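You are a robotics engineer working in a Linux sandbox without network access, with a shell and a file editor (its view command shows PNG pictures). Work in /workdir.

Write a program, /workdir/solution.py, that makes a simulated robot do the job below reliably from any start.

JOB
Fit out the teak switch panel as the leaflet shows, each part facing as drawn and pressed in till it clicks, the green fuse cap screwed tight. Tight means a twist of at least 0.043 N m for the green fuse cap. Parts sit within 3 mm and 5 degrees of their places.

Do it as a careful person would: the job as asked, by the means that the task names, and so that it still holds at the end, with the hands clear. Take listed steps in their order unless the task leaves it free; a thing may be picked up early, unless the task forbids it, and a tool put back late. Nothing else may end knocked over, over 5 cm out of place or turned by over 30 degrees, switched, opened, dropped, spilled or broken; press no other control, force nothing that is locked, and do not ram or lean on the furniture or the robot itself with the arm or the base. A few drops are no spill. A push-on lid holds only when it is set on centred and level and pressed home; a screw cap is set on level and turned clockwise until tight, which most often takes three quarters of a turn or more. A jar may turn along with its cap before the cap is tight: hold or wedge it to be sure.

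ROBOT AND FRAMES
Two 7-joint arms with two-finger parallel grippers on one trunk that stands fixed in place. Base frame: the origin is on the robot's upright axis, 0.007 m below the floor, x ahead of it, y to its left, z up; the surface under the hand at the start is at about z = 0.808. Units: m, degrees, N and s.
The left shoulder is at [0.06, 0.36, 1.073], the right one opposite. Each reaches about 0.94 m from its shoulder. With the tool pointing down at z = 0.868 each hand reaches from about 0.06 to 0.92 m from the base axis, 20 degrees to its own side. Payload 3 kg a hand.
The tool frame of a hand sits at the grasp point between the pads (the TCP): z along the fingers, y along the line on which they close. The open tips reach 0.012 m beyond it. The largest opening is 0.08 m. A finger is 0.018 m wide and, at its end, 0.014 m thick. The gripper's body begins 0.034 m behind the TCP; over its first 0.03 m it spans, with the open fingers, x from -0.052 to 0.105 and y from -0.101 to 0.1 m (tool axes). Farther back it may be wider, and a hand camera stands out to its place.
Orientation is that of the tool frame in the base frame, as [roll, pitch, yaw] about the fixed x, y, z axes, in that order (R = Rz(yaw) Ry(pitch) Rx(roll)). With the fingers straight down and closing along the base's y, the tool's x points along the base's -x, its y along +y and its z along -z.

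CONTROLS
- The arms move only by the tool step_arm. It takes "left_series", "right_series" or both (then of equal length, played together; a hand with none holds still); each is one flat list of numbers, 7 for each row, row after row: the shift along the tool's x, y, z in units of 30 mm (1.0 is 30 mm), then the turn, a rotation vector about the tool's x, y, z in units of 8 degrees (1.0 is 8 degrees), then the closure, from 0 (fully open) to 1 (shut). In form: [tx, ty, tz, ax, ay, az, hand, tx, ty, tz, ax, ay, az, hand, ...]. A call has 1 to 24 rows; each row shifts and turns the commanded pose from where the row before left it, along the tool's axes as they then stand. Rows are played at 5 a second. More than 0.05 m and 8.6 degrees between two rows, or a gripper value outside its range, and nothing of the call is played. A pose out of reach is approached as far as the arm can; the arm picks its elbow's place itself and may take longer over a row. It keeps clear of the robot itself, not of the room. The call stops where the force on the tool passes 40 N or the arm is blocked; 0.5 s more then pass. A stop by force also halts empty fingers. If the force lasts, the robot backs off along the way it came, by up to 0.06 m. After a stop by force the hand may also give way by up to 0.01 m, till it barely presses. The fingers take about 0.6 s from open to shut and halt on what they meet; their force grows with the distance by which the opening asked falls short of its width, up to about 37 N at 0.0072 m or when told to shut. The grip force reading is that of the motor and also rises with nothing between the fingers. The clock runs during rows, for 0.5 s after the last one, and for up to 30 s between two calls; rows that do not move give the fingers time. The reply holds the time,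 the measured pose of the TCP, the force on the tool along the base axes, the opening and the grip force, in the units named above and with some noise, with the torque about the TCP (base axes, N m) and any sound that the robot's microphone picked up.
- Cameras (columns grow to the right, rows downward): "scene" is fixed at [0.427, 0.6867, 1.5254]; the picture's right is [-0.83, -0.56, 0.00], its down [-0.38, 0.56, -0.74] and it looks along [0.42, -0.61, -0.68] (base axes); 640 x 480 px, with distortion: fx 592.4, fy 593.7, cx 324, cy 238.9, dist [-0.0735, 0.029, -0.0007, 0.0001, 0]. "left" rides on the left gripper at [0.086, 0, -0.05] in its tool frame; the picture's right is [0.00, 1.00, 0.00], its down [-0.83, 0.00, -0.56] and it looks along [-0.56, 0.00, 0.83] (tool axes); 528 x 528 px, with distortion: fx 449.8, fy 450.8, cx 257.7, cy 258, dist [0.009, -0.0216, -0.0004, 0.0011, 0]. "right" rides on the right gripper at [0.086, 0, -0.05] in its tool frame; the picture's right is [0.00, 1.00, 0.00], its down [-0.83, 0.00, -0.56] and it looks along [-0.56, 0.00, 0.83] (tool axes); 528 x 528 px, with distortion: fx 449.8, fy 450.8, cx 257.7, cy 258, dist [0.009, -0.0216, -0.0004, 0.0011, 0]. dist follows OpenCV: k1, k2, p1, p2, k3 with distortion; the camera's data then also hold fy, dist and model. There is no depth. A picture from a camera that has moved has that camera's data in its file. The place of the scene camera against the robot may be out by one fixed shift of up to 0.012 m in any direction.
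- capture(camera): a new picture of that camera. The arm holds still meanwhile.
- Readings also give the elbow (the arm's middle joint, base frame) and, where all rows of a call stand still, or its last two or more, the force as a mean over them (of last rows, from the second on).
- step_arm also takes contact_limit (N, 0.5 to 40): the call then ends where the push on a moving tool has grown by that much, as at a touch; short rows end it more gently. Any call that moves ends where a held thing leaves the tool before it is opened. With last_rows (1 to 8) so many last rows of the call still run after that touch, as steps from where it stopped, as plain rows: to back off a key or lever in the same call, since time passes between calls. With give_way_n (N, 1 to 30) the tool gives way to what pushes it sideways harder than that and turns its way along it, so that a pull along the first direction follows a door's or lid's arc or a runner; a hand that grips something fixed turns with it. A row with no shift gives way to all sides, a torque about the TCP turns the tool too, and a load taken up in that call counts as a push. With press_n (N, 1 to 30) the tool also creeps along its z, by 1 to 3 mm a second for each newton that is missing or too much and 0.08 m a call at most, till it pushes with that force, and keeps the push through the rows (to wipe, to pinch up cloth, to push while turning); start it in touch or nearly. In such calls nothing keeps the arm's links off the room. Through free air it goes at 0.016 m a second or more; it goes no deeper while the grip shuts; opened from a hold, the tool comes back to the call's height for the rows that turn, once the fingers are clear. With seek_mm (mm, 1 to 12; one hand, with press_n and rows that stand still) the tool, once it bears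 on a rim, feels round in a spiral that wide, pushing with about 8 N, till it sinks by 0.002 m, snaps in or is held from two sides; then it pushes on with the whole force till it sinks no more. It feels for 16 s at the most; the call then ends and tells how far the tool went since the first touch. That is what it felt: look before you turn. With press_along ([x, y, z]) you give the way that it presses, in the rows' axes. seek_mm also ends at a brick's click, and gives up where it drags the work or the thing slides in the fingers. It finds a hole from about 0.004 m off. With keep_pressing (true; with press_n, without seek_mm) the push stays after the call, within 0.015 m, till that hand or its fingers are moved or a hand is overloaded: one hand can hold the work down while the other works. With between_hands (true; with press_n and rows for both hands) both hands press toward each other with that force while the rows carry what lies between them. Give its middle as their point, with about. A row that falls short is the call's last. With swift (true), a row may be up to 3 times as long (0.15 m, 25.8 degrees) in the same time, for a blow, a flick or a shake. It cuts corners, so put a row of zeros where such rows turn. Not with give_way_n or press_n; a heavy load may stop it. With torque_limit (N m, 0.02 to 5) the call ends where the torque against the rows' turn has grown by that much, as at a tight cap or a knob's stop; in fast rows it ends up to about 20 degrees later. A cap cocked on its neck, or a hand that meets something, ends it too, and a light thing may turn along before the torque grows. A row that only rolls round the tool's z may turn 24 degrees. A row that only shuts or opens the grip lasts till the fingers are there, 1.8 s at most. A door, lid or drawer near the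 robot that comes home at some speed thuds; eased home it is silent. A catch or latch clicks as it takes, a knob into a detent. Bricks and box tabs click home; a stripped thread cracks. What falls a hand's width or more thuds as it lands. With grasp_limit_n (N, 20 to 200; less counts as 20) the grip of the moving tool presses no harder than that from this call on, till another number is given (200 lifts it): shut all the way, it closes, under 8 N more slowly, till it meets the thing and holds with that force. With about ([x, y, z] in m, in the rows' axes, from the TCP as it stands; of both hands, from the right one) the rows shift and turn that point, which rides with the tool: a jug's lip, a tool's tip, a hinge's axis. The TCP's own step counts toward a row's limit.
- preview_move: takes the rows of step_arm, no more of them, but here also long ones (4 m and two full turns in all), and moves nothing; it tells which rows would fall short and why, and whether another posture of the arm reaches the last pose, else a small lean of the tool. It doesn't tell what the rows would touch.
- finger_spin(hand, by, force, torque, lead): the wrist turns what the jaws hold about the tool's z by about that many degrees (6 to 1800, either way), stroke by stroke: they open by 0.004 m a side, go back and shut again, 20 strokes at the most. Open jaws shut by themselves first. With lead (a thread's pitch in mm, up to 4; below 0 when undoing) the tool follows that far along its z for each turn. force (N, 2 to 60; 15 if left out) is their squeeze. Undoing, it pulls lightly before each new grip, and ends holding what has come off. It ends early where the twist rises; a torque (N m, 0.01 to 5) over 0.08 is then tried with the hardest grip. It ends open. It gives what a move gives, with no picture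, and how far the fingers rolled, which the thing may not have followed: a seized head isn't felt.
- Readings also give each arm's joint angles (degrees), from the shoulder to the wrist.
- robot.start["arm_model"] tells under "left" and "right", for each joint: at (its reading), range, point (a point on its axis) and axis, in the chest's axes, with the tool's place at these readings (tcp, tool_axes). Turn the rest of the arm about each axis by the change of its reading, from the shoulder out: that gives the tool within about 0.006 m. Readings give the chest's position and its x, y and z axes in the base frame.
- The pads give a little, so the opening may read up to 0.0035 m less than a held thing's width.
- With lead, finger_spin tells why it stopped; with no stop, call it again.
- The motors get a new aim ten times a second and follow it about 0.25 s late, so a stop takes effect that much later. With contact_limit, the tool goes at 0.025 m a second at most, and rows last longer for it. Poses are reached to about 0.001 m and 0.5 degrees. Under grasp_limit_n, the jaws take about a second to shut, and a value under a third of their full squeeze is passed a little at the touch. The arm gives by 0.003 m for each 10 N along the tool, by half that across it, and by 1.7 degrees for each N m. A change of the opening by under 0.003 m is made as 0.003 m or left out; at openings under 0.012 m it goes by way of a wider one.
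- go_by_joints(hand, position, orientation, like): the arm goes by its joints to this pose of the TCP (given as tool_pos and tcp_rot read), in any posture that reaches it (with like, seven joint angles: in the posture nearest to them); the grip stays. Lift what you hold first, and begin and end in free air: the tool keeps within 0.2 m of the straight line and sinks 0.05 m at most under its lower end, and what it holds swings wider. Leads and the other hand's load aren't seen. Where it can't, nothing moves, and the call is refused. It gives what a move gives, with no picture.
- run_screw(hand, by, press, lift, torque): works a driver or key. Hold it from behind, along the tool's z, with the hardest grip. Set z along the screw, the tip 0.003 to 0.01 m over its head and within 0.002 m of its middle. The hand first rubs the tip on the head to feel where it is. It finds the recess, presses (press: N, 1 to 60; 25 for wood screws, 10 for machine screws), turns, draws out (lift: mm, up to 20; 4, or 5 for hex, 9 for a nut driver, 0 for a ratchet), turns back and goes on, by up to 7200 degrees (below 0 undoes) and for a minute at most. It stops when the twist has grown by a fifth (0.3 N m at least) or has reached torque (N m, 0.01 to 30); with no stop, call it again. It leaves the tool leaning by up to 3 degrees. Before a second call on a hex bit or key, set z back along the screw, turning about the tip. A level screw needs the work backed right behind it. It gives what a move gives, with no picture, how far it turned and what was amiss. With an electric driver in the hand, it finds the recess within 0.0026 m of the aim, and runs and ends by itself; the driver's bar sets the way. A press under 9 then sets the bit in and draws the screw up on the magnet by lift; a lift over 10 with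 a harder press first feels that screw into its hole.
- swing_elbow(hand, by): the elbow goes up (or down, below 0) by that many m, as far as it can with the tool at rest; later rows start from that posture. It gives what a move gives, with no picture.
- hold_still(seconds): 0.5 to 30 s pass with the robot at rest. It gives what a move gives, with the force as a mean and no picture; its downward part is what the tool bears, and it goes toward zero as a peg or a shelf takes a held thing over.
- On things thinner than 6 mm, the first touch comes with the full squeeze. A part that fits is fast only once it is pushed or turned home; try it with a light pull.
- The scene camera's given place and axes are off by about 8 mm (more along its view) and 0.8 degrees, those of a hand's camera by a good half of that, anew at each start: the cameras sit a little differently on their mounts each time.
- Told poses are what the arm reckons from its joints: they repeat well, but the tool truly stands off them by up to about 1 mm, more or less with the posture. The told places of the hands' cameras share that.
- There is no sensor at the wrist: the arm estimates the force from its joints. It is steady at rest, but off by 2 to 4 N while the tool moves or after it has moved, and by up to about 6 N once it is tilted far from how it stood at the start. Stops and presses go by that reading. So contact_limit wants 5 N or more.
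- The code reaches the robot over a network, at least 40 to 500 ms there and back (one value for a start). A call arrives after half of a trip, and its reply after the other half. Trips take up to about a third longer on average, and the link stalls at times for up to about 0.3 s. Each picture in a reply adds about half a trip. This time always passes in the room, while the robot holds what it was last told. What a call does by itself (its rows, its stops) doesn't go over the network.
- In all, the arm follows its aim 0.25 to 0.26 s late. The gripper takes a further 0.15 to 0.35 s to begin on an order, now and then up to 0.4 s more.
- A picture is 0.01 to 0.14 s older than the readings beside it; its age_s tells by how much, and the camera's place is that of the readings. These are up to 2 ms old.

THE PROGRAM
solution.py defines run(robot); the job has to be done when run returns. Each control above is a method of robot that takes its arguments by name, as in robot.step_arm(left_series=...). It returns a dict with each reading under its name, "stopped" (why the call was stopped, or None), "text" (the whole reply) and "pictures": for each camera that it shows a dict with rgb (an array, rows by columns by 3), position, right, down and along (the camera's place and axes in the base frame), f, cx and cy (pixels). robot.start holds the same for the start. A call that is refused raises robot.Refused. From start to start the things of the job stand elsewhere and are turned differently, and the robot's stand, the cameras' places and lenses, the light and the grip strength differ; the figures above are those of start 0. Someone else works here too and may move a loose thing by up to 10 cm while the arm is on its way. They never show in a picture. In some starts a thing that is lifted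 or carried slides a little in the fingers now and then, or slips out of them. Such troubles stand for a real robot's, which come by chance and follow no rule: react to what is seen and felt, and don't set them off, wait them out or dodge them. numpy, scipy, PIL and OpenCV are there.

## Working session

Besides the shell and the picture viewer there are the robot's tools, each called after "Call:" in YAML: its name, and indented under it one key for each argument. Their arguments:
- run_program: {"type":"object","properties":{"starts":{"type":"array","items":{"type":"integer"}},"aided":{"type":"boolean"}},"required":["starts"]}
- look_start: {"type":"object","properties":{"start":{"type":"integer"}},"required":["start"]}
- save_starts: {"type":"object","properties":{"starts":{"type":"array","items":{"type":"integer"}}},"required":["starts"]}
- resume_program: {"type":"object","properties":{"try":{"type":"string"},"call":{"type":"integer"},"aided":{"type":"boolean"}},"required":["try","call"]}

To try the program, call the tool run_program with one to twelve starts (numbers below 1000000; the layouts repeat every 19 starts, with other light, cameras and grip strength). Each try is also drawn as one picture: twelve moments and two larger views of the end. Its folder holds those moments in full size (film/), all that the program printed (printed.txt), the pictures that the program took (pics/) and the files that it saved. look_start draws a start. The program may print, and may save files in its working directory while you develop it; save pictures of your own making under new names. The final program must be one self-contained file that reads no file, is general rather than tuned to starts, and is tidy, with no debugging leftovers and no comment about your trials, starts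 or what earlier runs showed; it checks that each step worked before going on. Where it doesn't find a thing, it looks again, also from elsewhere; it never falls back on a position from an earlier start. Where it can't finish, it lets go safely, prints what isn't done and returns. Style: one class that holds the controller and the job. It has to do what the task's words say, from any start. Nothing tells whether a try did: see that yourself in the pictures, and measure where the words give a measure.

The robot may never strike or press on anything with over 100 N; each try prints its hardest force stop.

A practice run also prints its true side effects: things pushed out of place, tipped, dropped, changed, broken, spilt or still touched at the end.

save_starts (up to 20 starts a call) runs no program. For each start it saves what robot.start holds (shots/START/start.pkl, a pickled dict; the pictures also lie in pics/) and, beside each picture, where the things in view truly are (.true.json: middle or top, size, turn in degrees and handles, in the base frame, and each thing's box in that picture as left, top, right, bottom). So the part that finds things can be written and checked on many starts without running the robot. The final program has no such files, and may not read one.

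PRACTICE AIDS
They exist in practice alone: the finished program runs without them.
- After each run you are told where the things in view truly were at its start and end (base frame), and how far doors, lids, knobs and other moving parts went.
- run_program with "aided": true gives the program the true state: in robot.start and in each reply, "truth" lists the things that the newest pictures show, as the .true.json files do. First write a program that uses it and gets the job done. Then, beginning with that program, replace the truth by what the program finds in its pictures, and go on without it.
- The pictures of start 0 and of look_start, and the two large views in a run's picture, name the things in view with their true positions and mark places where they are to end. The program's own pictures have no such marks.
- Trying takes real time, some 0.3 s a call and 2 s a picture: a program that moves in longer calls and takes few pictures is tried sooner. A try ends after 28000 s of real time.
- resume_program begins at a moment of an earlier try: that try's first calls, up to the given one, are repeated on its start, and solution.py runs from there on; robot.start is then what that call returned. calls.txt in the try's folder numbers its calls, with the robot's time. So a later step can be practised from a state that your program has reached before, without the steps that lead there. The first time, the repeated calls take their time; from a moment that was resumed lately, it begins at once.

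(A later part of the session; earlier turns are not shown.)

```bash
cd /workdir && wc -l src/*.py && cat build.py devtail.py
```

```text
   86 src/a_geometry.py
  224 src/b_shapes.py
  184 src/c_vision.py
  151 src/c_vision2.py
  213 src/d_arm.py
  144 src/e_control.py
  168 src/f_looking.py
   96 src/g_planning.py
  205 src/h_job.py
 1471 total
"""build.py [final | RUN SEAT [experiment.py]]"""
import glob,sys
s=''.join(open(f).read() for f in sorted(glob.glob('/workdir/src/*.py')))
a=sys.argv[1:]
if a!=['final']:
    s+=open('/workdir/devtail.py').read()
    s+='RESUME = %r\n'%(open(glob.glob(f'/workdir/runs/{a[0]}/**/s{int(a[1]):02d}.pkl',recursive=True)[0],'rb').read() if len(a)>1 else None)
    if len(a) in (1,3): s+=open(a[-1]).read()
    if len(a)>1:
        import pickle; print('resume at call',pickle.load(open(glob.glob(f'/workdir/runs/{a[0]}/**/s{int(a[1]):02d}.pkl',recursive=True)[0],'rb'))['call'])
compile(s,'solution.py','exec'); open('/workdir/solution.py','w').write(s)


# ---------------------------------------------------------------- development only
import re, pickle, time, traceback, os
np.set_printoptions(precision=1, suppress=True, linewidth=200)
_L = open('log.txt', 'w'); _S = Record(calls=0, depth=0, pics=0)
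def log(*a):
    print(' ' * _S.depth + ' '.join(str(x) for x in a), file=_L, flush=True)
def _tl(T): return '%.0f%s' % (between(T[:3, 2], -UP), 'v' if T[2, 0] < -.1 else '')
def _mm(J, T): return (apply(inverse(J.table), T[:3, 3]) / MM).round(1)
class _Robot:
    def __init__(s, r): s.r = r; s.start = r.start; s.Refused = r.Refused
    def __getattr__(s, k):
        def f(**kw):
            _S.calls += 1
            r = getattr(s.r, k)(**kw)
            h = 'left' if 'left_series' in kw or kw.get('hand') == 'left' else 'right'
            if r.get('truth'): _S.truth = r['truth']
            if k != 'capture' and k != 'preview_move':
                extra = [l for l in r['text'].split('\n') if l and not l.startswith(('left', 'right', 'chest', 'clock', 'stops so'))]
                opt = {a: b for a, b in kw.items() if 'series' not in a and a != 'press_along'}
                F = np.array(r[h + '_force'])
                if opt or r['stopped'] or np.linalg.norm(F) > 7 or any('heard' in l for l in extra):
                    log('#%d' % _S.calls, k if k != 'step_arm' else '', h[0], 'CL' if list(opt) == ['contact_limit'] else opt or '', np.array(r[h + '_tool_pos']) / MM, 'F', F, 'op %.1f' % (r[h + '_opening'] / MM), re.sub(r'stopped in row (\d+) \(\w+ hand\): the force on the tool changed by as much.*got', r'TOUCH\1', ' '.join(extra))[:260])
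            return r
        return f
def _overlay(view, things, name):
    im = cv2.resize((255 * (np.clip(view.rgb[..., ::-1], 0, 255) / 255) ** .8).astype(np.uint8), None, fx=1.5, fy=1.5, interpolation=cv2.INTER_CUBIC)
    for form, pose, others in things:
        for a in (visible_edges(form, pose, view, others)[2] + .5) * 1.5 - .5:
            cv2.circle(im, tuple((a * 16).round().astype(int)), 10, (255, 0, 255), -1, cv2.LINE_AA, 4)
    cv2.imwrite('o%04d_%s.jpg' % (_S.calls, name), im[::-1, ::-1])
def _wrap(name, before=None, after=None):
    inner = getattr(PanelFitter, name)
    def outer(J, *a, **k):
        memo = before(J, *a) if before else None
        _S.depth += 1
        try:
            r = inner(J, *a, **k)
        except RuntimeError as e:
            _S.depth -= 1
            if not hasattr(e, 'told'): e.told = 1; log('!!', name, '#%d' % _S.calls, e); print('!!', name, '#%d' % _S.calls, e)
            raise
        _S.depth -= 1
        if after: after(J, r, memo, *a)
        return r
    setattr(PanelFitter, name, outer)
_fit = fit
def fit(*a, **k):
    _S.fit = _fit(*a, **k); return _S.fit
def _state(J):
    slim = lambda p: {k: v for k, v in vars(p).items() if k not in ('views', 'form')}
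    return dict(panel=J.panel and J.panel.pose, loose=[slim(p) for p in J.loose], fitted=[slim(p) for p in J.fitted],
                arms=[dict(vars(a), held=a.held and slim(a.held)) for a in J.arms])
def _restore(J, st):
    fat = lambda d: Record(**d, views=[], form=SHAPES[d['name']])
    J.loose = [fat(d) for d in st['loose']]; J.fitted = [fat(d) for d in st['fitted']]
    J.arms = [Record(**dict(a, held=a['held'] and fat(a['held']))) for a in st['arms']]
    J.set_panel(st['panel'])
def _looked(J, v, m, arm):
    d = {k: x for k, x in vars(v).items() if k not in ('rgb', 'tones', 'fingers')}
    pickle.dump(dict(view=d, opening=J.reply[arm.name + '_opening'], hand=arm.name, state=_state(J), jpg=cv2.imencode('.jpg', v.rgb.round().astype(np.uint8), [1, 97])[1], truth=getattr(_S, 'truth', None)), open('v%04d.pkl' % _S.calls, 'wb'))
_wrap('look', None, _looked)
def _fill(J, seat):
    log('== seat', len(J.fitted), seat.name, '#%d' % _S.calls, 'cpu %.0f' % time.process_time())
    pickle.dump(dict(_state(J), call=_S.calls), open('s%02d.pkl' % len(J.fitted), 'wb'))
_wrap('fill', _fill)
_wrap('survey', None, lambda J, r, m, *a: log('survey: missing', dict(J.missing()), '; '.join('%s %.0f,%.0f %.1f' % (p.name[:8], *_mm(J, p.pose)[:2], p.pose[2, 2]) for p in J.loose)))
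_wrap('pick', lambda J, p: log('pick', '#%d' % _S.calls, p.arm.name, p.part.name, _mm(J, p.part.pose), 'cost %.1f w %.0f/%.0f' % (p.cost, p.width / MM, opening_for(p.pick, apply(p.part.pose, p.part.form.corners)) / MM), _tl(p.pick), '>', _tl(p.place @ p.grasp), 'final' if p.final else _mm(J, p.place), 'tcp', p.grasp[:3, 3] / MM))
def _rev(J, r, m, view, part):
    log('review', '#%d' % _S.calls, part.name, departure(part.pose, m, shift(*m[:3, 3])), 'sup %.2f col %.2f' % (_S.fit.support, getattr(_S.fit, 'colour', 9)))
    _overlay(view, [(part.form, part.pose, J.things(part))], 'review')
_wrap('review', lambda J, v, p: p.pose, _rev)
def _hold(J, r, m, arm, view, *a):
    p = arm.held
    log('hold' if r else 'SLID', '#%d' % _S.calls, departure(inverse(p.grasp), inverse(m), np.eye(4)), 'sup %.2f' % p.support, 'op %.1f' % (J.reply[arm.name + '_opening'] / MM))
    _overlay(view, [(p.form, p.pose, [])], 'hold')
_wrap('check_hold', lambda J, arm, *a: arm.held.grasp, _hold)
def _sight(J, r, m, view, host, *c):
    log('sight', getattr(host, 'name', 'panel'), departure(r, host.pose, host.pose).round(2).tolist(), 'sup %.2f n %d' % (_S.fit.support, _S.fit.seen))
    _overlay(view, [(host.form, r, J.things(host) + [(p.form, p.pose) for p in c])] + [(p.form, p.pose, []) for p in c], 'sight')
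_wrap('sight', None, _sight)
def _seated(J, r, m, view, part, place, *a):
    log('seated', '#%d' % _S.calls, departure(r.pose, place, place), 'sup %.2f col %.2f' % (r.support, r.colour))
    _overlay(view, [(part.form, part.pose, J.things(part))], 'seated')
_wrap('check_seated', None, _seated)
_wrap('steer', None, lambda J, r, m, arm, goal, *a: log('steer', '#%d' % _S.calls, goal[:3, 3] / MM, departure(J.tool(arm), goal, shift(*goal[:3, 3])).round(2).tolist()))
_wrap('put_down', lambda J, arm, place: log('put', '#%d' % _S.calls, _mm(J, place), 'up %.1f' % place[2, 2], _tl(place @ arm.held.grasp)))
_wrap('insert', lambda J, arm, place, *a: log('insert', '#%d' % _S.calls, _tl(place @ arm.held.grasp)), lambda J, r, *a: r or log('MISS'))
_wrap('press', lambda J, *a: log('press', '#%d' % _S.calls))
def run(robot):
    robot = _Robot(robot)
    if RESUME:
        st = pickle.loads(RESUME); _S.calls = st['call']
        PanelFitter.new_arm = lambda *a: None
        J = PanelFitter(robot); _restore(J, st)
    else:
        J = PanelFitter(robot)
    try:
        (globals().get('experiment') or PanelFitter.work)(J)
    except RuntimeError as e:
        print('ended:', e)
    except Exception:
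        print(traceback.format_exc()[-700:])
    print('fitted', len(J.fitted), 'calls', _S.calls, 'cpu %.0f' % time.process_time())
```

```bash
cd /workdir && cat src/a_geometry.py src/b_shapes.py
```

```text
"""Fits out the teak switch panel as its leaflet shows."""
import functools
import itertools
from collections import Counter
from types import SimpleNamespace as Record

import cv2
import numpy as np
from scipy.ndimage import maximum_filter
from scipy.optimize import least_squares
from scipy.spatial import ConvexHull
from scipy.spatial.transform import Rotation

MM = 0.001
UNITS = np.r_[np.full(3, MM), np.full(3, np.radians(1))]


# Rigid motions, as 4 x 4 matrices.

def shift(x=0.0, y=0.0, z=0.0):
    T = np.eye(4)
    T[:3, 3] = x, y, z
    return T


def turn(axis, degrees):
    i, j = {"x": (1, 2), "y": (2, 0), "z": (0, 1)}[axis]
    c, s = np.cos(np.radians(degrees)), np.sin(np.radians(degrees))
    T = np.eye(4)
    T[i, i], T[i, j], T[j, i], T[j, j] = c, -s, s, c
    return T


def rigid(R, p):
    T = shift(*p)
    T[:3, :3] = R
    return T


def nudge(v):
    """The motion given by a shift v[:3] and a rotation vector v[3:]."""
    return rigid(cv2.Rodrigues(np.array(v[3:], float))[0], v[:3])


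def inverse(T):
    return rigid(T[:3, :3].T, -T[:3, :3].T @ T[:3, 3])


def apply(T, points):
    return np.asarray(points) @ T[:3, :3].T + T[:3, 3]


def apply_each(poses, points):
    return points @ poses[:, :3, :3].transpose(0, 2, 1) + poses[:, None, :3, 3]


def rotvec(R):
    return Rotation.from_matrix(R).as_rotvec()


def angle(A, B):
    cosine = (np.sum(A[:3, :3] * B[:3, :3]) - 1) / 2
    return np.degrees(np.arccos(np.clip(cosine, -1, 1)))


def distance(A, B):
    return np.linalg.norm(A[:3, 3] - B[:3, 3])


def heading(v):
    return np.degrees(np.arctan2(v[1], v[0]))


def unit(v):
    return v / (np.linalg.norm(v, axis=-1, keepdims=True) + 1e-12)


def across(v, axis):
    """The direction of what is left of v at right angles to an axis."""
    return unit(v - (v * axis).sum(-1, keepdims=True) * axis)


def between(a, b):
    return np.degrees(np.arccos(np.clip((a * b).sum(-1), -1, 1)))


# Shapes, drawn in millimetres. A part's z points out of the panel and its x to the far side;
# its origin lies on the face that bears on the seat.

def rectangle(length, width, x=0.0, y=0.0):
    return np.array([[-1, -1], [1, -1], [1, 1], [-1, 1]]) * [length / 2, width / 2] + [x, y]


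def circle(diameter, x=0.0, y=0.0):
    a = np.radians(spread(0, 360, 15 if diameter > 10 else 30))
    return np.c_[np.cos(a), np.sin(a)] * diameter / 2 + [x, y]


def lifted(outline, z):
    """An outline at a height, which may be a function of x."""
    return np.c_[outline, z(outline[:, 0]) if callable(z) else np.full(len(outline), z)] * MM


def prism(paint, outline, bottom, top):
    low, high = lifted(outline, bottom), lifted(outline, top)
    sides = [np.array([low[i - 1], low[i], high[i], high[i - 1]]) for i in range(len(low))]
    return Record(paint=paint, faces=[high, low[::-1]] + sides)


def decal(paint, outline, z):
    return Record(paint=paint, faces=[lifted(outline, z)])


def plane_of(face):
    normal = unit(np.cross(face[1] - face[0], face[2] - face[1]) / MM ** 2)
    return np.r_[normal, -normal @ face[0]]


def depth(planes, points):
    """How far points lie outside a convex solid; below zero inside."""
    return (points @ planes[:, :3].T + planes[:, 3]).max(-1)


def border_of(face):
    outward = unit(np.cross(np.roll(face, -1, 0) - face, plane_of(face)[:3]))
    return np.c_[outward, -(outward * face).sum(1)]


def spread(low, high, step):
    count = max(1, round((high - low) / step))
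    return low + (np.arange(count) + 0.5) * (high - low) / count


def dots_on(face, step):
    u = unit(face[1] - face[0])
    axes = np.array([u, np.cross(plane_of(face)[:3], u)])
    flat = (face - face[0]) @ axes.T
    ranges = [spread(low, high, step) for low, high in zip(flat.min(0), flat.max(0))]
    dots = np.array(list(itertools.product(*ranges))) @ axes + face[0]
    return dots[depth(border_of(face), dots) < 0]


def shape(*pieces, step=1.5):
    """Convex pieces and decals, sampled along their edges and over their faces."""
    solids = [p for p in pieces if len(p.faces) > 1]
    hulls = [np.array([plane_of(face) for face in p.faces]) for p in solids]
    edges, dots = [], []
    for number, piece in enumerate(pieces):
        sides = {}
        for face in piece.faces:
            normal = plane_of(face)[:3]
            for a, b in zip(face, np.roll(face, -1, 0)):
                sides.setdefault(frozenset((tuple(a), tuple(b))), [a, b]).append(normal)
            on_face = dots_on(face, step * MM * (2.5 if len(piece.faces) > 1 else 1))
            for (cover,) in (p.faces for p in pieces[number + 1:] if len(p.faces) == 1):
                apart = np.abs(depth(plane_of(cover)[None], on_face)) > 0.3 * MM
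                on_face = on_face[apart | (depth(border_of(cover), on_face) > MM)]
            dots += [np.r_[dot, normal, number] for dot in on_face]
        for a, b, *normals in sides.values():
            for t in spread(0, 1, step * MM / np.linalg.norm(b - a)):
                edges.append(np.r_[a + t * (b - a), unit(b - a), normals[0], normals[-1], number])
    edges, dots = np.array(edges), np.array(dots)
    for hull in hulls:
        edges = edges[depth(hull, edges[:, :3]) > -0.05 * MM]
        dots = dots[depth(hull, dots[:, :3] + 0.1 * MM * dots[:, 3:6]) > 0]
    corners = np.vstack([face for p in solids for face in p.faces[:2]])
    paints = np.array([list(PAINTS).index(p.paint) for p in pieces])
    low, high = corners.min(0), corners.max(0)
    return Record(
        hulls=hulls, corners=corners, low=low, high=high, middle=(low + high) / 2,
        radius=np.linalg.norm(high - low) / 2,
        edge=edges[:, :3], edge_way=edges[:, 3:6], edge_faces=edges[:, 6:12].reshape(-1, 2, 3),
        edge_paint=paints[edges[:, 12].astype(int)],
        dot=dots[:, :3], dot_normal=dots[:, 3:6], dot_paint=paints[dots[:, 6].astype(int)],
        dot_area=(2.5 * step) ** 2)


def module(paint, width, *details):
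    return shape(prism("body", rectangle(38, width - 4), -22, 0),
                 prism(paint, rectangle(45, width), 0, 11), *details)


def rocker(x):
    return 12.7 + x * 1.5 / 19


def dial_dot(number):
    a = np.radians(100 - 50 * number)
    return decal("hole", circle(1.6 + 0.6 * number, 18 * np.cos(a), 18 * np.sin(a)), 11)


# Lightness, redness and blueness of an upward face, as logarithms against the cream of the table
# cloth, and then the spread of each.
PAINTS = {
    "white": (0.21, -0.04, 0.045, 0.11, 0.025, 0.04),
    "silver": (0.0, -0.05, 0.07, 0.11, 0.025, 0.04),
    "grey": (-0.22, -0.05, 0.065, 0.13, 0.025, 0.045),
    "body": (-0.62, -0.05, 0.07, 0.16, 0.025, 0.05),
    "black": (-1.05, -0.035, 0.035, 0.19, 0.035, 0.07),
    "steel": (-0.5, -0.03, -0.02, 0.3, 0.04, 0.06),
    "hole": (-1.3, 0.0, -0.03, 0.7, 0.1, 0.12),
    "bore": (-2.2, 0.0, -0.03, 0.25, 0.1, 0.12),
    "red": (-0.7, 0.95, -0.12, 0.22, 0.2, 0.1),
    "orange": (-0.55, 0.55, -0.8, 0.25, 0.15, 0.35),
    "yellow": (-0.45, 0.14, -1.15, 0.25, 0.04, 0.3),
    "green": (-0.83, -0.63, -0.48, 0.2, 0.17, 0.16),
    "sky": (-0.35, -0.43, 0.3, 0.15, 0.08, 0.06),
    "blue": (-0.55, -0.4, 0.52, 0.17, 0.12, 0.09),
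    "beech": (-0.42, 0.18, -0.38, 0.22, 0.04, 0.09),
    "teak": (-0.9, 0.25, -0.25, 0.3, 0.08, 0.12),
}
PAINT_TONES = np.array(list(PAINTS.values()))
SIDE_SHADE = np.array([-0.6, 0.07, -0.1, 0.13, 0.05, 0.04])

SHAPES = {
    "pilot lamp": module("white", 22, prism("orange", rectangle(28, 14), 11, 13)),
    "fuse holder": module("black", 22, decal("hole", circle(6), 11)),
    "switch": module("white", 22, prism("white", rectangle(38, 19), 10, rocker),
                     decal("red", rectangle(5, 14, 14.5), rocker)),
    "blank": module("grey", 22),
    "bell push": module("blue", 22, prism("white", circle(15), 11, 14)),
    "regulator": module("silver", 45, prism("steel", circle(5), 11, 20), *map(dial_dot, range(5))),
    "main switch": module("red", 45, prism("red", rectangle(38, 42), 10, rocker),
                          decal("white", rectangle(5, 36.5, 14.5), rocker)),
    "socket": module("white", 45, decal("hole", circle(6.5, 12), 11),
                     decal("hole", circle(5, -5.5, 9.5), 11),
                     decal("hole", circle(5, -5.5, -9.5), 11)),
    "cover frame": shape(*(prism("sky", rectangle(6.8, 208, x), 0, 9.8) for x in (-26.6, 26.6)),
                         *(prism("sky", rectangle(46.4, 11.5, 0, y), 0, 9.8) for y in (-98.25, 98.25)),
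                         step=3),
    "socket guard": shape(prism("yellow", rectangle(22, 32), 0, 2),
                          prism("yellow", rectangle(11.2, 21.2), 2, 15.2),
                          *(prism("yellow", circle(4.2, 0, y), -8, 0) for y in (-9.5, 9.5)), step=1),
    "knob": shape(prism("black", circle(26.3), 0.3, 15.7), decal("bore", circle(6)[::-1], 0.3), step=1),
    "fuse cap": shape(prism("green", circle(18.2), 0.2, 15.8), prism("steel", circle(5), -7.6, 0.2),
                      step=0.8),
    "block": shape(prism("beech", rectangle(90, 40, 25), -13.7, 0), decal("hole", circle(7.3), 0),
                   decal("hole", circle(6, 40.5), 0), decal("hole", circle(6, 59.5), 0), step=2),
}
TURNS_ALIKE = {name: 2 for name in SHAPES} | {"knob": 24, "fuse cap": 24} | dict.fromkeys(
    ("switch", "regulator", "main switch", "socket", "block"), 1)

# The leaflet: the two rows from left to right, the far row first.
ROWS = {42.5: ["pilot lamp", "fuse holder", "switch", "switch", "switch", "switch", "regulator"],
        -42.5: ["main switch", "blank", "switch", "socket", "switch", "bell push"]}
WIDE = ("regulator", "main switch", "socket")
NARROW = ("pilot lamp", "fuse holder", "switch", "blank", "bell push")
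ROUND = ("knob", "fuse cap")
PITCH = 23
PANEL_HEIGHT = 45.7 * MM


def slots():
    """Each module's name and the middle and width of its slot, in the leaflet's order."""
    for x, names in ROWS.items():
        y = 4 * PITCH
        for name in names:
            width = PITCH * (2 if name in WIDE else 1)
            yield name, x, y - width / 2, width - 4
            y -= width


def seats():
    """Where each part goes on the panel, in the leaflet's order.

    A part meets the rim when it is entry over its seat, and may be let go from loose on.
    """
    places = {}
    for name, x, y, _ in slots():
        places[name] = shift(x * MM, y * MM)
        yield Record(name=name, place=places[name], entry=22 * MM, loose=14 * MM, host=None)
    for x in ROWS:
        yield Record(name="cover frame", place=shift(x * MM), entry=11 * MM, loose=2 * MM, host=None)
    for name, under, x, entry in (("socket guard", "socket", -5.5, 8), ("knob", "regulator", 0, 9),
                                  ("fuse cap", "fuse holder", 0, 8)):
        yield Record(name=name, place=places[under] @ shift(x * MM, 0, 11 * MM), entry=entry * MM, loose=MM,
                     host=under)


BLOCK_HOLES = {"fuse cap": shift(), "socket guard": shift(50 * MM) @ turn("z", 90)}
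PANEL = shape(prism("teak", rectangle(185, 250), -45.7, -0.6),
              decal("yellow", rectangle(10, 60, -83), -0.4),
              *(decal("body", rectangle(56, 204, x), 0) for x in ROWS),
              *(decal("hole", rectangle(38.8, width, x, y), 0) for _, x, y, width in slots()), step=3)
LEAFLET = shape(prism("white", rectangle(297, 420, 148.5), -1, 0), step=30)
LEAFLET_PLACE = shift(0.132, 0, 0.005) @ turn("y", -70)
TABLE_MIDDLE, TABLE_HALF = np.array([0.0637, 0]), np.array([0.21, 0.4])



@functools.cache
def rests(name):
    """The poses in which a part can rest on a level top, the upright one first."""
    form = SHAPES[name]
    planes = ConvexHull(form.corners - form.dot.mean(0)).equations
    downs, heights = planes[:, :3], -planes[:, 3]
    stable = downs[depth(planes, downs * heights[:, None]) < 1e-8]
    poses = []
    for down in stable[np.argsort(stable[:, 2])]:
        if all((pose @ alike)[2, :3] @ down > -0.99 for pose in poses for alike in symmetries(name)):
            pose = turn("y", 180 - np.degrees(np.arccos(down[2]))) @ turn("z", -heading(down.round(6)))
            x, y, _ = apply(pose, form.middle)
            poses.append(shift(-x, -y, -apply(pose, form.corners)[:, 2].min()) @ pose)
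    return poses[:1] if name in ("block", "cover frame") else poses


def symmetries(name):
    return np.array([turn("z", a) for a in range(0, 360, 360 // TURNS_ALIKE[name])])
```

```bash
cd /workdir && cat src/c_vision.py src/c_vision2.py
```

```text
# Pictures.

def camera_pose(picture):
    u, _, v = np.linalg.svd(np.transpose([picture["right"], picture["down"], picture["along"]]))
    return rigid(u @ v, picture["position"])


def project(view, points):
    """The pixels of points, and whether they fall inside the picture."""
    p = (points - view.pose[:3, 3]) @ view.pose[:3, :3]
    z = np.maximum(p[..., 2], 0.01)
    x, y = np.clip(p[..., 0] / z, -1, 1), np.clip(p[..., 1] / z, -1, 1)
    k1, k2, p1, p2, k3 = view.dist
    r = x * x + y * y
    gain = 1 + r * (k1 + r * (k2 + r * k3))
    u = view.fx * (x * gain + 2 * p1 * x * y + p2 * (r + 2 * x * x)) + view.cx
    v = view.fy * (y * gain + 2 * p2 * x * y + p1 * (r + 2 * y * y)) + view.cy
    rows, columns = view.rgb.shape[:2]
    inside = (z > 0.01) & (u > 2) & (u < columns - 3) & (v > 2) & (v < rows - 3)
    return np.stack([u, v], -1), inside


def sample(image, pixels):
    grid = pixels.reshape(-1, pixels.shape[-2], 2).astype(np.float32)
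    values = cv2.remap(image, grid, None, cv2.INTER_LINEAR, borderMode=cv2.BORDER_REPLICATE)
    return values.reshape(pixels.shape[:-1] + image.shape[2:])


def hidden(points, eye, things):
    """Which points are covered, as seen from the eye, by any of the (shape, pose) pairs."""
    covered = np.zeros(len(points), bool)
    for form, pose in things:
        back = inverse(pose)
        p, e = apply(back, points), apply(back, eye)
        off = np.linalg.norm(np.cross(form.middle - e, unit(p - e)), axis=1)
        near = np.flatnonzero(off < form.radius)
        for planes in form.hulls if len(near) else ():
            start = p[near] @ planes[:, :3].T + planes[:, 3] + 0.25 * MM
            slope = (e - p[near]) @ planes[:, :3].T + 1e-12
            t = -start / slope
            covered[near] |= np.where(slope < 0, t, 0).max(1) < np.where(slope > 0, t, 1).min(1)
    return covered


def visible_edges(form, pose, view, others):
    """Edge points in sight: their colours, places and pixels, and the picture normals that point off the piece."""
    eye = view.pose[:3, 3]
    sight = unit(apply(inverse(pose), eye) - form.edge)
    facing = np.einsum("nfk,nk->nf", form.edge_faces, sight) > 0
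    fold = np.einsum("nk,nk->n", form.edge_faces[:, 0], form.edge_faces[:, 1])
    rounded = (fold > 0.8) & (fold < 0.999)
    points = apply(pose, form.edge)
    pixels, inside = project(view, points)
    index = np.flatnonzero(inside & facing.any(1) & ~(rounded & facing.all(1)))
    index = index[~hidden(points[index], eye, [(form, pose), *view.fingers, *others])]
    ahead = points[index] + 0.2 * MM * form.edge_way[index] @ pose[:3, :3].T
    way = unit(project(view, ahead)[0] - pixels[index]) * np.where(facing[index, :1], 1, -1)
    faces = form.edge_faces[index, 1 - facing[index, 0]] @ pose[:3, :3].T
    return shaded(form.edge_paint[index], faces), points[index], pixels[index], way @ [[0, 1], [-1, 0]]


def edge_candidates(view, pixels, normals, reach, paints):
    """Offsets and strengths of the colour steps along each normal."""
    offsets = np.arange(-reach - 3, reach + 4.0)
    line = pixels[:, None] + offsets[:, None] * normals[:, None]
    along = np.c_[normals[:, 1], -normals[:, 0]][:, None]
    colours = sum(sample(view.rgb, line + k * along) for k in (-1.5, 0, 1.5)) / 3
    change = colours[:, 2:] - colours[:, :-2]
    change = np.linalg.norm(change - 0.4 * change.mean(-1, keepdims=True), axis=-1)
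    before, here, after = change[:, 1:-3], change[:, 2:-2], change[:, 3:-1]
    peak = (here > before) & (here >= after)
    fine = 0.5 * (after - before) / np.where(peak, 2 * here - before - after + 1e-6, np.inf)
    contrast = here / (colours[:, 3:-3].mean(-1) + 40)
    strength = peak * contrast ** 2 / (contrast ** 2 + 0.07 ** 2)
    if view.tones is not None:
        inner = evidence(sample(view.tones, line[:, :-6]), paints[:, None], 1.7)
        strength *= 0.62 + 0.38 * inner
    return offsets[3:-3] + fine, strength


def fit(form, pose, views, freedom, others=(), axes=None, reaches=(4, 1.5), expected=None):
    """Pulls a shape's edges onto the pictures' edges.

    freedom holds how far the shape may lie from where it is expected, in mm along and in degrees
    about the given axes. The result tells the pose, the share of edge points that found an edge,
    how many were in sight, and how sharply each of the six directions was measured.
    """
    prior = np.diag(1 / np.maximum(freedom, 1e-3) ** 2)
    axes = shift(*apply(pose, form.middle)) if axes is None else axes
    expected = pose if expected is None else expected
    result = Record(pose=pose, support=0.0, seen=0, sharpness=np.zeros((6, 6)))
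    for reach in reaches:
        gone = departure(pose, expected, axes)
        lines = []
        for view in views:
            paints, points, pixels, normals = visible_edges(form, pose, view, others)
            if len(points) < 8:
                continue
            moves = [np.broadcast_to(a, points.shape) for a in axes[:3, :3].T]
            moves += [np.cross(a, points - axes[:3, 3]) for a in axes[:3, :3].T]
            moved = project(view, points + np.array(moves) * UNITS[:, None, None] / 10)[0]
            slopes = 10 * ((moved - pixels) * normals).sum(-1).T
            span = reach * MM * view.fx / np.linalg.norm(points.mean(0) - view.pose[:3, 3])
            span = max(span, 2.5)
            found = edge_candidates(view, pixels, normals, int(span + 2), paints)
            lines.append((slopes, span, *found))
        if not lines:
            break
        step = np.zeros(6)
        for share in np.linspace(1, 0, 8):
            sharpness, pull, support = np.zeros((6, 6)), np.zeros(6), []
            for slopes, span, offsets, strength in lines:
                width = 0.8 * (span / 1.6) ** share
                nearness = np.exp(-0.5 * ((offsets - (slopes @ step)[:, None]) / width) ** 2)
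                weight = strength * nearness
                support.append(weight.max(1))
                weight /= (weight.sum(1, keepdims=True) + 0.25) * 6 * width ** 2
                sharpness += slopes.T @ (slopes * weight.sum(1)[:, None])
                pull += slopes.T @ (weight * offsets).sum(1)
            step = np.linalg.solve(sharpness + prior, pull - prior @ gone)
        pose = axes @ nudge(step * UNITS) @ inverse(axes) @ pose
        support = np.concatenate(support)
        result = Record(pose=pose, support=support.mean(), seen=len(support), sharpness=sharpness)
    return result


def ground_grid(frame, x_range, y_range, step):
    """Points that cover a rectangle of a frame's xy plane."""
    x, y = np.meshgrid(np.arange(*x_range, step), np.arange(*y_range, step), indexing="ij")
    return apply(frame, np.stack([x, y, 0 * x], -1))


def stamp(points, weights, step):
    """A correlation kernel that holds weights at the given xy offsets."""
    cells = np.round(points[:, :2] / step).astype(int)
    half = np.abs(cells).max(0)
    kernel = np.zeros(2 * half + 1, np.float32)
    np.add.at(kernel, tuple((cells + half).T), weights)
    return kernel


def spot_panel(view, heights, yaws):
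    """Searches a picture for two grey rims set in teak, and fits the panel there."""
    up = PANEL.dot_normal[:, 2] > 0.9
    teak, rim = (up & (PANEL.dot_paint == list(PAINTS).index(p)) for p in ("teak", "body"))
    weights = teak / teak.sum() - rim / rim.sum()
    redness = np.clip(np.log((view.rgb[..., 0] + 8) / (view.rgb[..., 1] + 8)), 0, 0.4) - 0.2
    guesses = []
    for z in heights:
        grid = ground_grid(shift(z=z), (0.35, 1.1), (-0.5, 0.5), 3 * MM)
        pixels, inside = project(view, grid)
        plan = cv2.blur(sample(redness, pixels) * inside, (2, 2))
        for yaw in yaws:
            kernel = stamp(apply(turn("z", yaw), PANEL.dot), weights, 3 * MM)
            score = cv2.filter2D(plan, -1, kernel, borderType=cv2.BORDER_CONSTANT)
            best = np.unravel_index(score.argmax(), score.shape)
            guesses.append((score[best], shift(*grid[best]) @ turn("z", yaw)))
    guesses.sort(key=lambda guess: -guess[0])
    fits = [fit(PANEL, pose, [view], [15, 15, 15, 1.5, 1.5, 4], axes=pose, reaches=(6, 4, 2, 1.2))
            for _, pose in guesses[:4]]
    return max(fits, key=lambda found: found.support)


def departure(pose, expected, axes):
    """How far a pose lies from the expected one, in mm along and degrees about the axes."""
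    gone = inverse(axes) @ pose @ inverse(expected) @ axes
    return np.r_[gone[:3, 3], rotvec(gone[:3, :3])] / UNITS


def adjust_mount(mount, told, panel, sightings):
    """The camera mount and panel pose on which the sightings of the panel agree best."""
    def poses(v):
        return mount @ nudge(v[:6] * UNITS), panel @ nudge(v[6:] * UNITS)

    def misfit(v):
        camera, pose = poses(v)
        rows = [departure(camera, told, told) / [5, 5, 5, 0.5, 0.5, 0.5], np.degrees(pose[2, :2]) / 0.03]
        for tool, seen, weight in sightings:
            rows.append(weight @ departure(tool @ camera @ seen, pose, pose))
        return np.concatenate(rows)

    return poses(least_squares(misfit, np.zeros(12), loss="soft_l1", f_scale=2, diff_step=1e-4).x)


def tones_of(rgb, cloth_pixels, cream):
    """A picture's colours against the cream of the cloth, which changes smoothly with the light.

    The cream's mean colour is given back too, to be used where too little of the cloth shows.
    """
    tones = np.log(rgb + 4) @ np.float32([[1 / 3, 1, 0], [1 / 3, -1, -1], [1 / 3, 0, 1]])
    if len(cloth_pixels) < 800:
        tones -= cream
    else:
        v, u = np.indices(rgb.shape[:2], np.float32) / len(rgb) * 2 - 1
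        terms = np.dstack([30 + 0 * u, u, v, u * u, u * v, v * v])
        at = tuple(cloth_pixels[:, ::-1].round().astype(int).T)
        cloth, known = tones[at], terms[at]
        low, high = np.percentile(cloth[:, 0], [70, 90], method="nearest")
        cream = np.median(cloth[(cloth[:, 0] >= low) & (cloth[:, 0] <= high)], axis=0)
        for slack in (2, 1.7, 1.4, 1.2, 1, 1):
            weighted = known.T * np.exp(-0.5 * (((cloth - cream) / [0.14, 0.02, 0.025] / slack) ** 2).sum(1))
            light = np.linalg.solve(weighted @ known + 2 * np.eye(6), weighted @ cloth)
            cream = known @ light + [0.04, 0, 0]
        tones -= terms @ light.astype(np.float32)
        cream = (known @ light).mean(0)
    tones[(rgb.max(-1) > 248) & (rgb.min(-1) > 200), 1:] = PAINTS["white"][1:3]
    return tones, cream


def evidence(tones, model, slack=1.0):
    """How well colours agree with a paint, from -1 to 1."""
    gap = (tones - model[..., :3]) / (slack * model[..., 3:])
    return 2 / (1 + ((gap * gap).sum(-1) / 7) ** 2) - 1


def shaded(paints, normals):
    """The colours of paints on faces that point along the normals."""
    return PAINT_TONES[paints] + np.outer(1 - normals[:, 2].clip(0), SIDE_SHADE)


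def colour_match(form, pose, views, others=()):
    """The colour evidence for a shape at a pose, summed over its area in sight, and that area."""
    points, normals = apply(pose, form.dot), form.dot_normal @ pose[:3, :3].T
    models = shaded(form.dot_paint, normals)
    total = sight = 0.0
    for view in views:
        eye = view.pose[:3, 3]
        pixels, inside = project(view, points)
        slant = (unit(eye - points) * normals).sum(1)
        index = np.flatnonzero(inside & (slant > 0.15))
        index = index[~hidden(points[index], eye, [(form, pose), *view.fingers, *others])]
        if len(index):
            tones, area = sample(view.tones, pixels[index]), (form.dot_area * slant)[index]
            shadows = np.outer([-0.1, 0, 0.12, 0.25], [1, 0, 0])[:, None]
            sums = evidence(tones + shadows, models[index]) @ area
            total += (sums - np.array([0.02, 0, 0.02, 0.06]) * area.sum()).max()
            sight += area.sum()
    return total, sight


def propose(kinds, views, grid, step, others):
    """Places on a grid where the colours suggest a part in one of the given kinds of rest."""
    @functools.cache
    def layer(level):
        points = grid + [0, 0, level * 4 * MM]
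        sights = []
        for view in views:
            eye = view.pose[:3, 3]
            steepness = unit(eye - points)[..., 2] - 0.45
            pixels, inside = project(view, points)
            inside &= steepness > 0
            inside[inside] = ~hidden(points[inside], eye, [*view.fingers, *others])
            sights.append((inside, sample(view.tones, pixels)[inside], steepness[inside]))
        return sights

    @functools.cache
    def plan(paint, level):
        total, count = np.zeros((2, *grid.shape[:2]), np.float32)
        for inside, tones, weight in layer(level):
            total[inside] += weight * evidence(tones, PAINT_TONES[paint] + 0.1 * SIDE_SHADE, 1.25)
            count[inside] += weight
        return total / (count + 0.05)

    for name, rest in kinds:
        form = SHAPES[name]
        dots = apply(rest, form.dot)
        on_top = (form.dot_normal @ rest[2, :3] > 0.6) & ~hidden(dots, [0, 0, 5], [(form, rest)])
        dots = dots[on_top]
        keys = np.c_[form.dot_paint[on_top], np.round(dots[:, 2] / (4 * MM))].astype(int)
        groups = {tuple(key): (keys == key).all(1) for key in np.unique(keys, axis=0)}
        span = 360 / TURNS_ALIKE[name] if abs(rest[2, 2]) > 0.999 else 360
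        yaws = np.arange(0, span, min(15, np.degrees(2 * step / form.radius)))
        scores = np.array([sum(
            cv2.filter2D(plan(*key), -1, stamp(apply(turn("z", yaw), dots[group]), 1 / len(dots), step),
                         borderType=cv2.BORDER_CONSTANT) for key, group in groups.items()) for yaw in yaws])
        bar = np.maximum(0.3, 0.8 * maximum_filter(scores.max(0), 9))
        peaks = scores >= np.maximum(bar, maximum_filter(scores, 5, mode="wrap"))
        for k, i, j in np.argwhere(peaks):
            yield name, shift(*grid[i, j]) @ turn("z", yaws[k] + heading(grid[1, 0] - grid[0, 0])) @ rest


def overlap(part, other):
    """Whether two parts would take up the same room."""
    if distance(part.pose, other.pose) > part.form.radius + other.form.radius + 0.03:
        return False
    for a, b in ((part, other), (other, part)):
        inner = a.form.dot - 2.5 * MM * a.form.dot_normal
        points = apply(inverse(b.pose) @ a.pose, inner)
        if sum((depth(hull, points) < 0).sum() for hull in b.form.hulls) > 3:
            return True
    return False


def examine(name, pose, views, others, freedom=(5, 5, 1, 2.5, 2.5, 10), reaches=(4, 2, 1.2)):
    """Fits a part near a pose and rates how well its edges and colours agree with the pictures."""
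    form = SHAPES[name]
    middle = apply(pose, form.middle)
    views = [view for view in views if project(view, apply(pose, form.corners))[1].any()]
    part = fit(form, pose, views, freedom, others, shift(*middle), reaches)
    part.name, part.form = name, form
    colour, part.sight = colour_match(form, part.pose, views, others)
    part.colour = colour / (part.sight + 50)
    part.merit = colour + 1.5 * (part.support - 0.45) * part.sight
    return part


def rating(part):
    return part.colour + 2 * part.support


def convincing(part):
    return part.support > 0.3 and rating(part) > 1.1 and part.sight > 100


def lookalikes(name, pose):
    """The parts and poses that a part at a pose can be taken for, itself among them."""
    if name in NARROW + WIDE:
        family, step = (NARROW, 180) if name in NARROW else (WIDE, 90)
        return [(other, pose @ turn("z", a)) for other in family for a in range(0, 360 // TURNS_ALIKE[other], step)]
    if name == "fuse cap" and abs(pose[2, 2]) < 0.8:
        head = shift(*apply(pose, [0, 0, 8 * MM]))
        return [(name, head @ turn("z", a) @ inverse(head) @ pose) for a in range(0, 360, 30)]
    return [(name, pose)]


def identify(part, views, others):
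    """The best of a part's lookalikes; its odds tell how near each name came to that."""
    options = [examine(name, pose, views, others, (2, 2, 1, 2, 2, 8), (2, 1.2))
               for name, pose in lookalikes(part.name, part.pose)]
    options.sort(key=lambda option: option.merit)
    best = options[-1]
    best.odds = {option.name: (option.merit - best.merit) / (best.sight + 1) for option in options}
    return best
```

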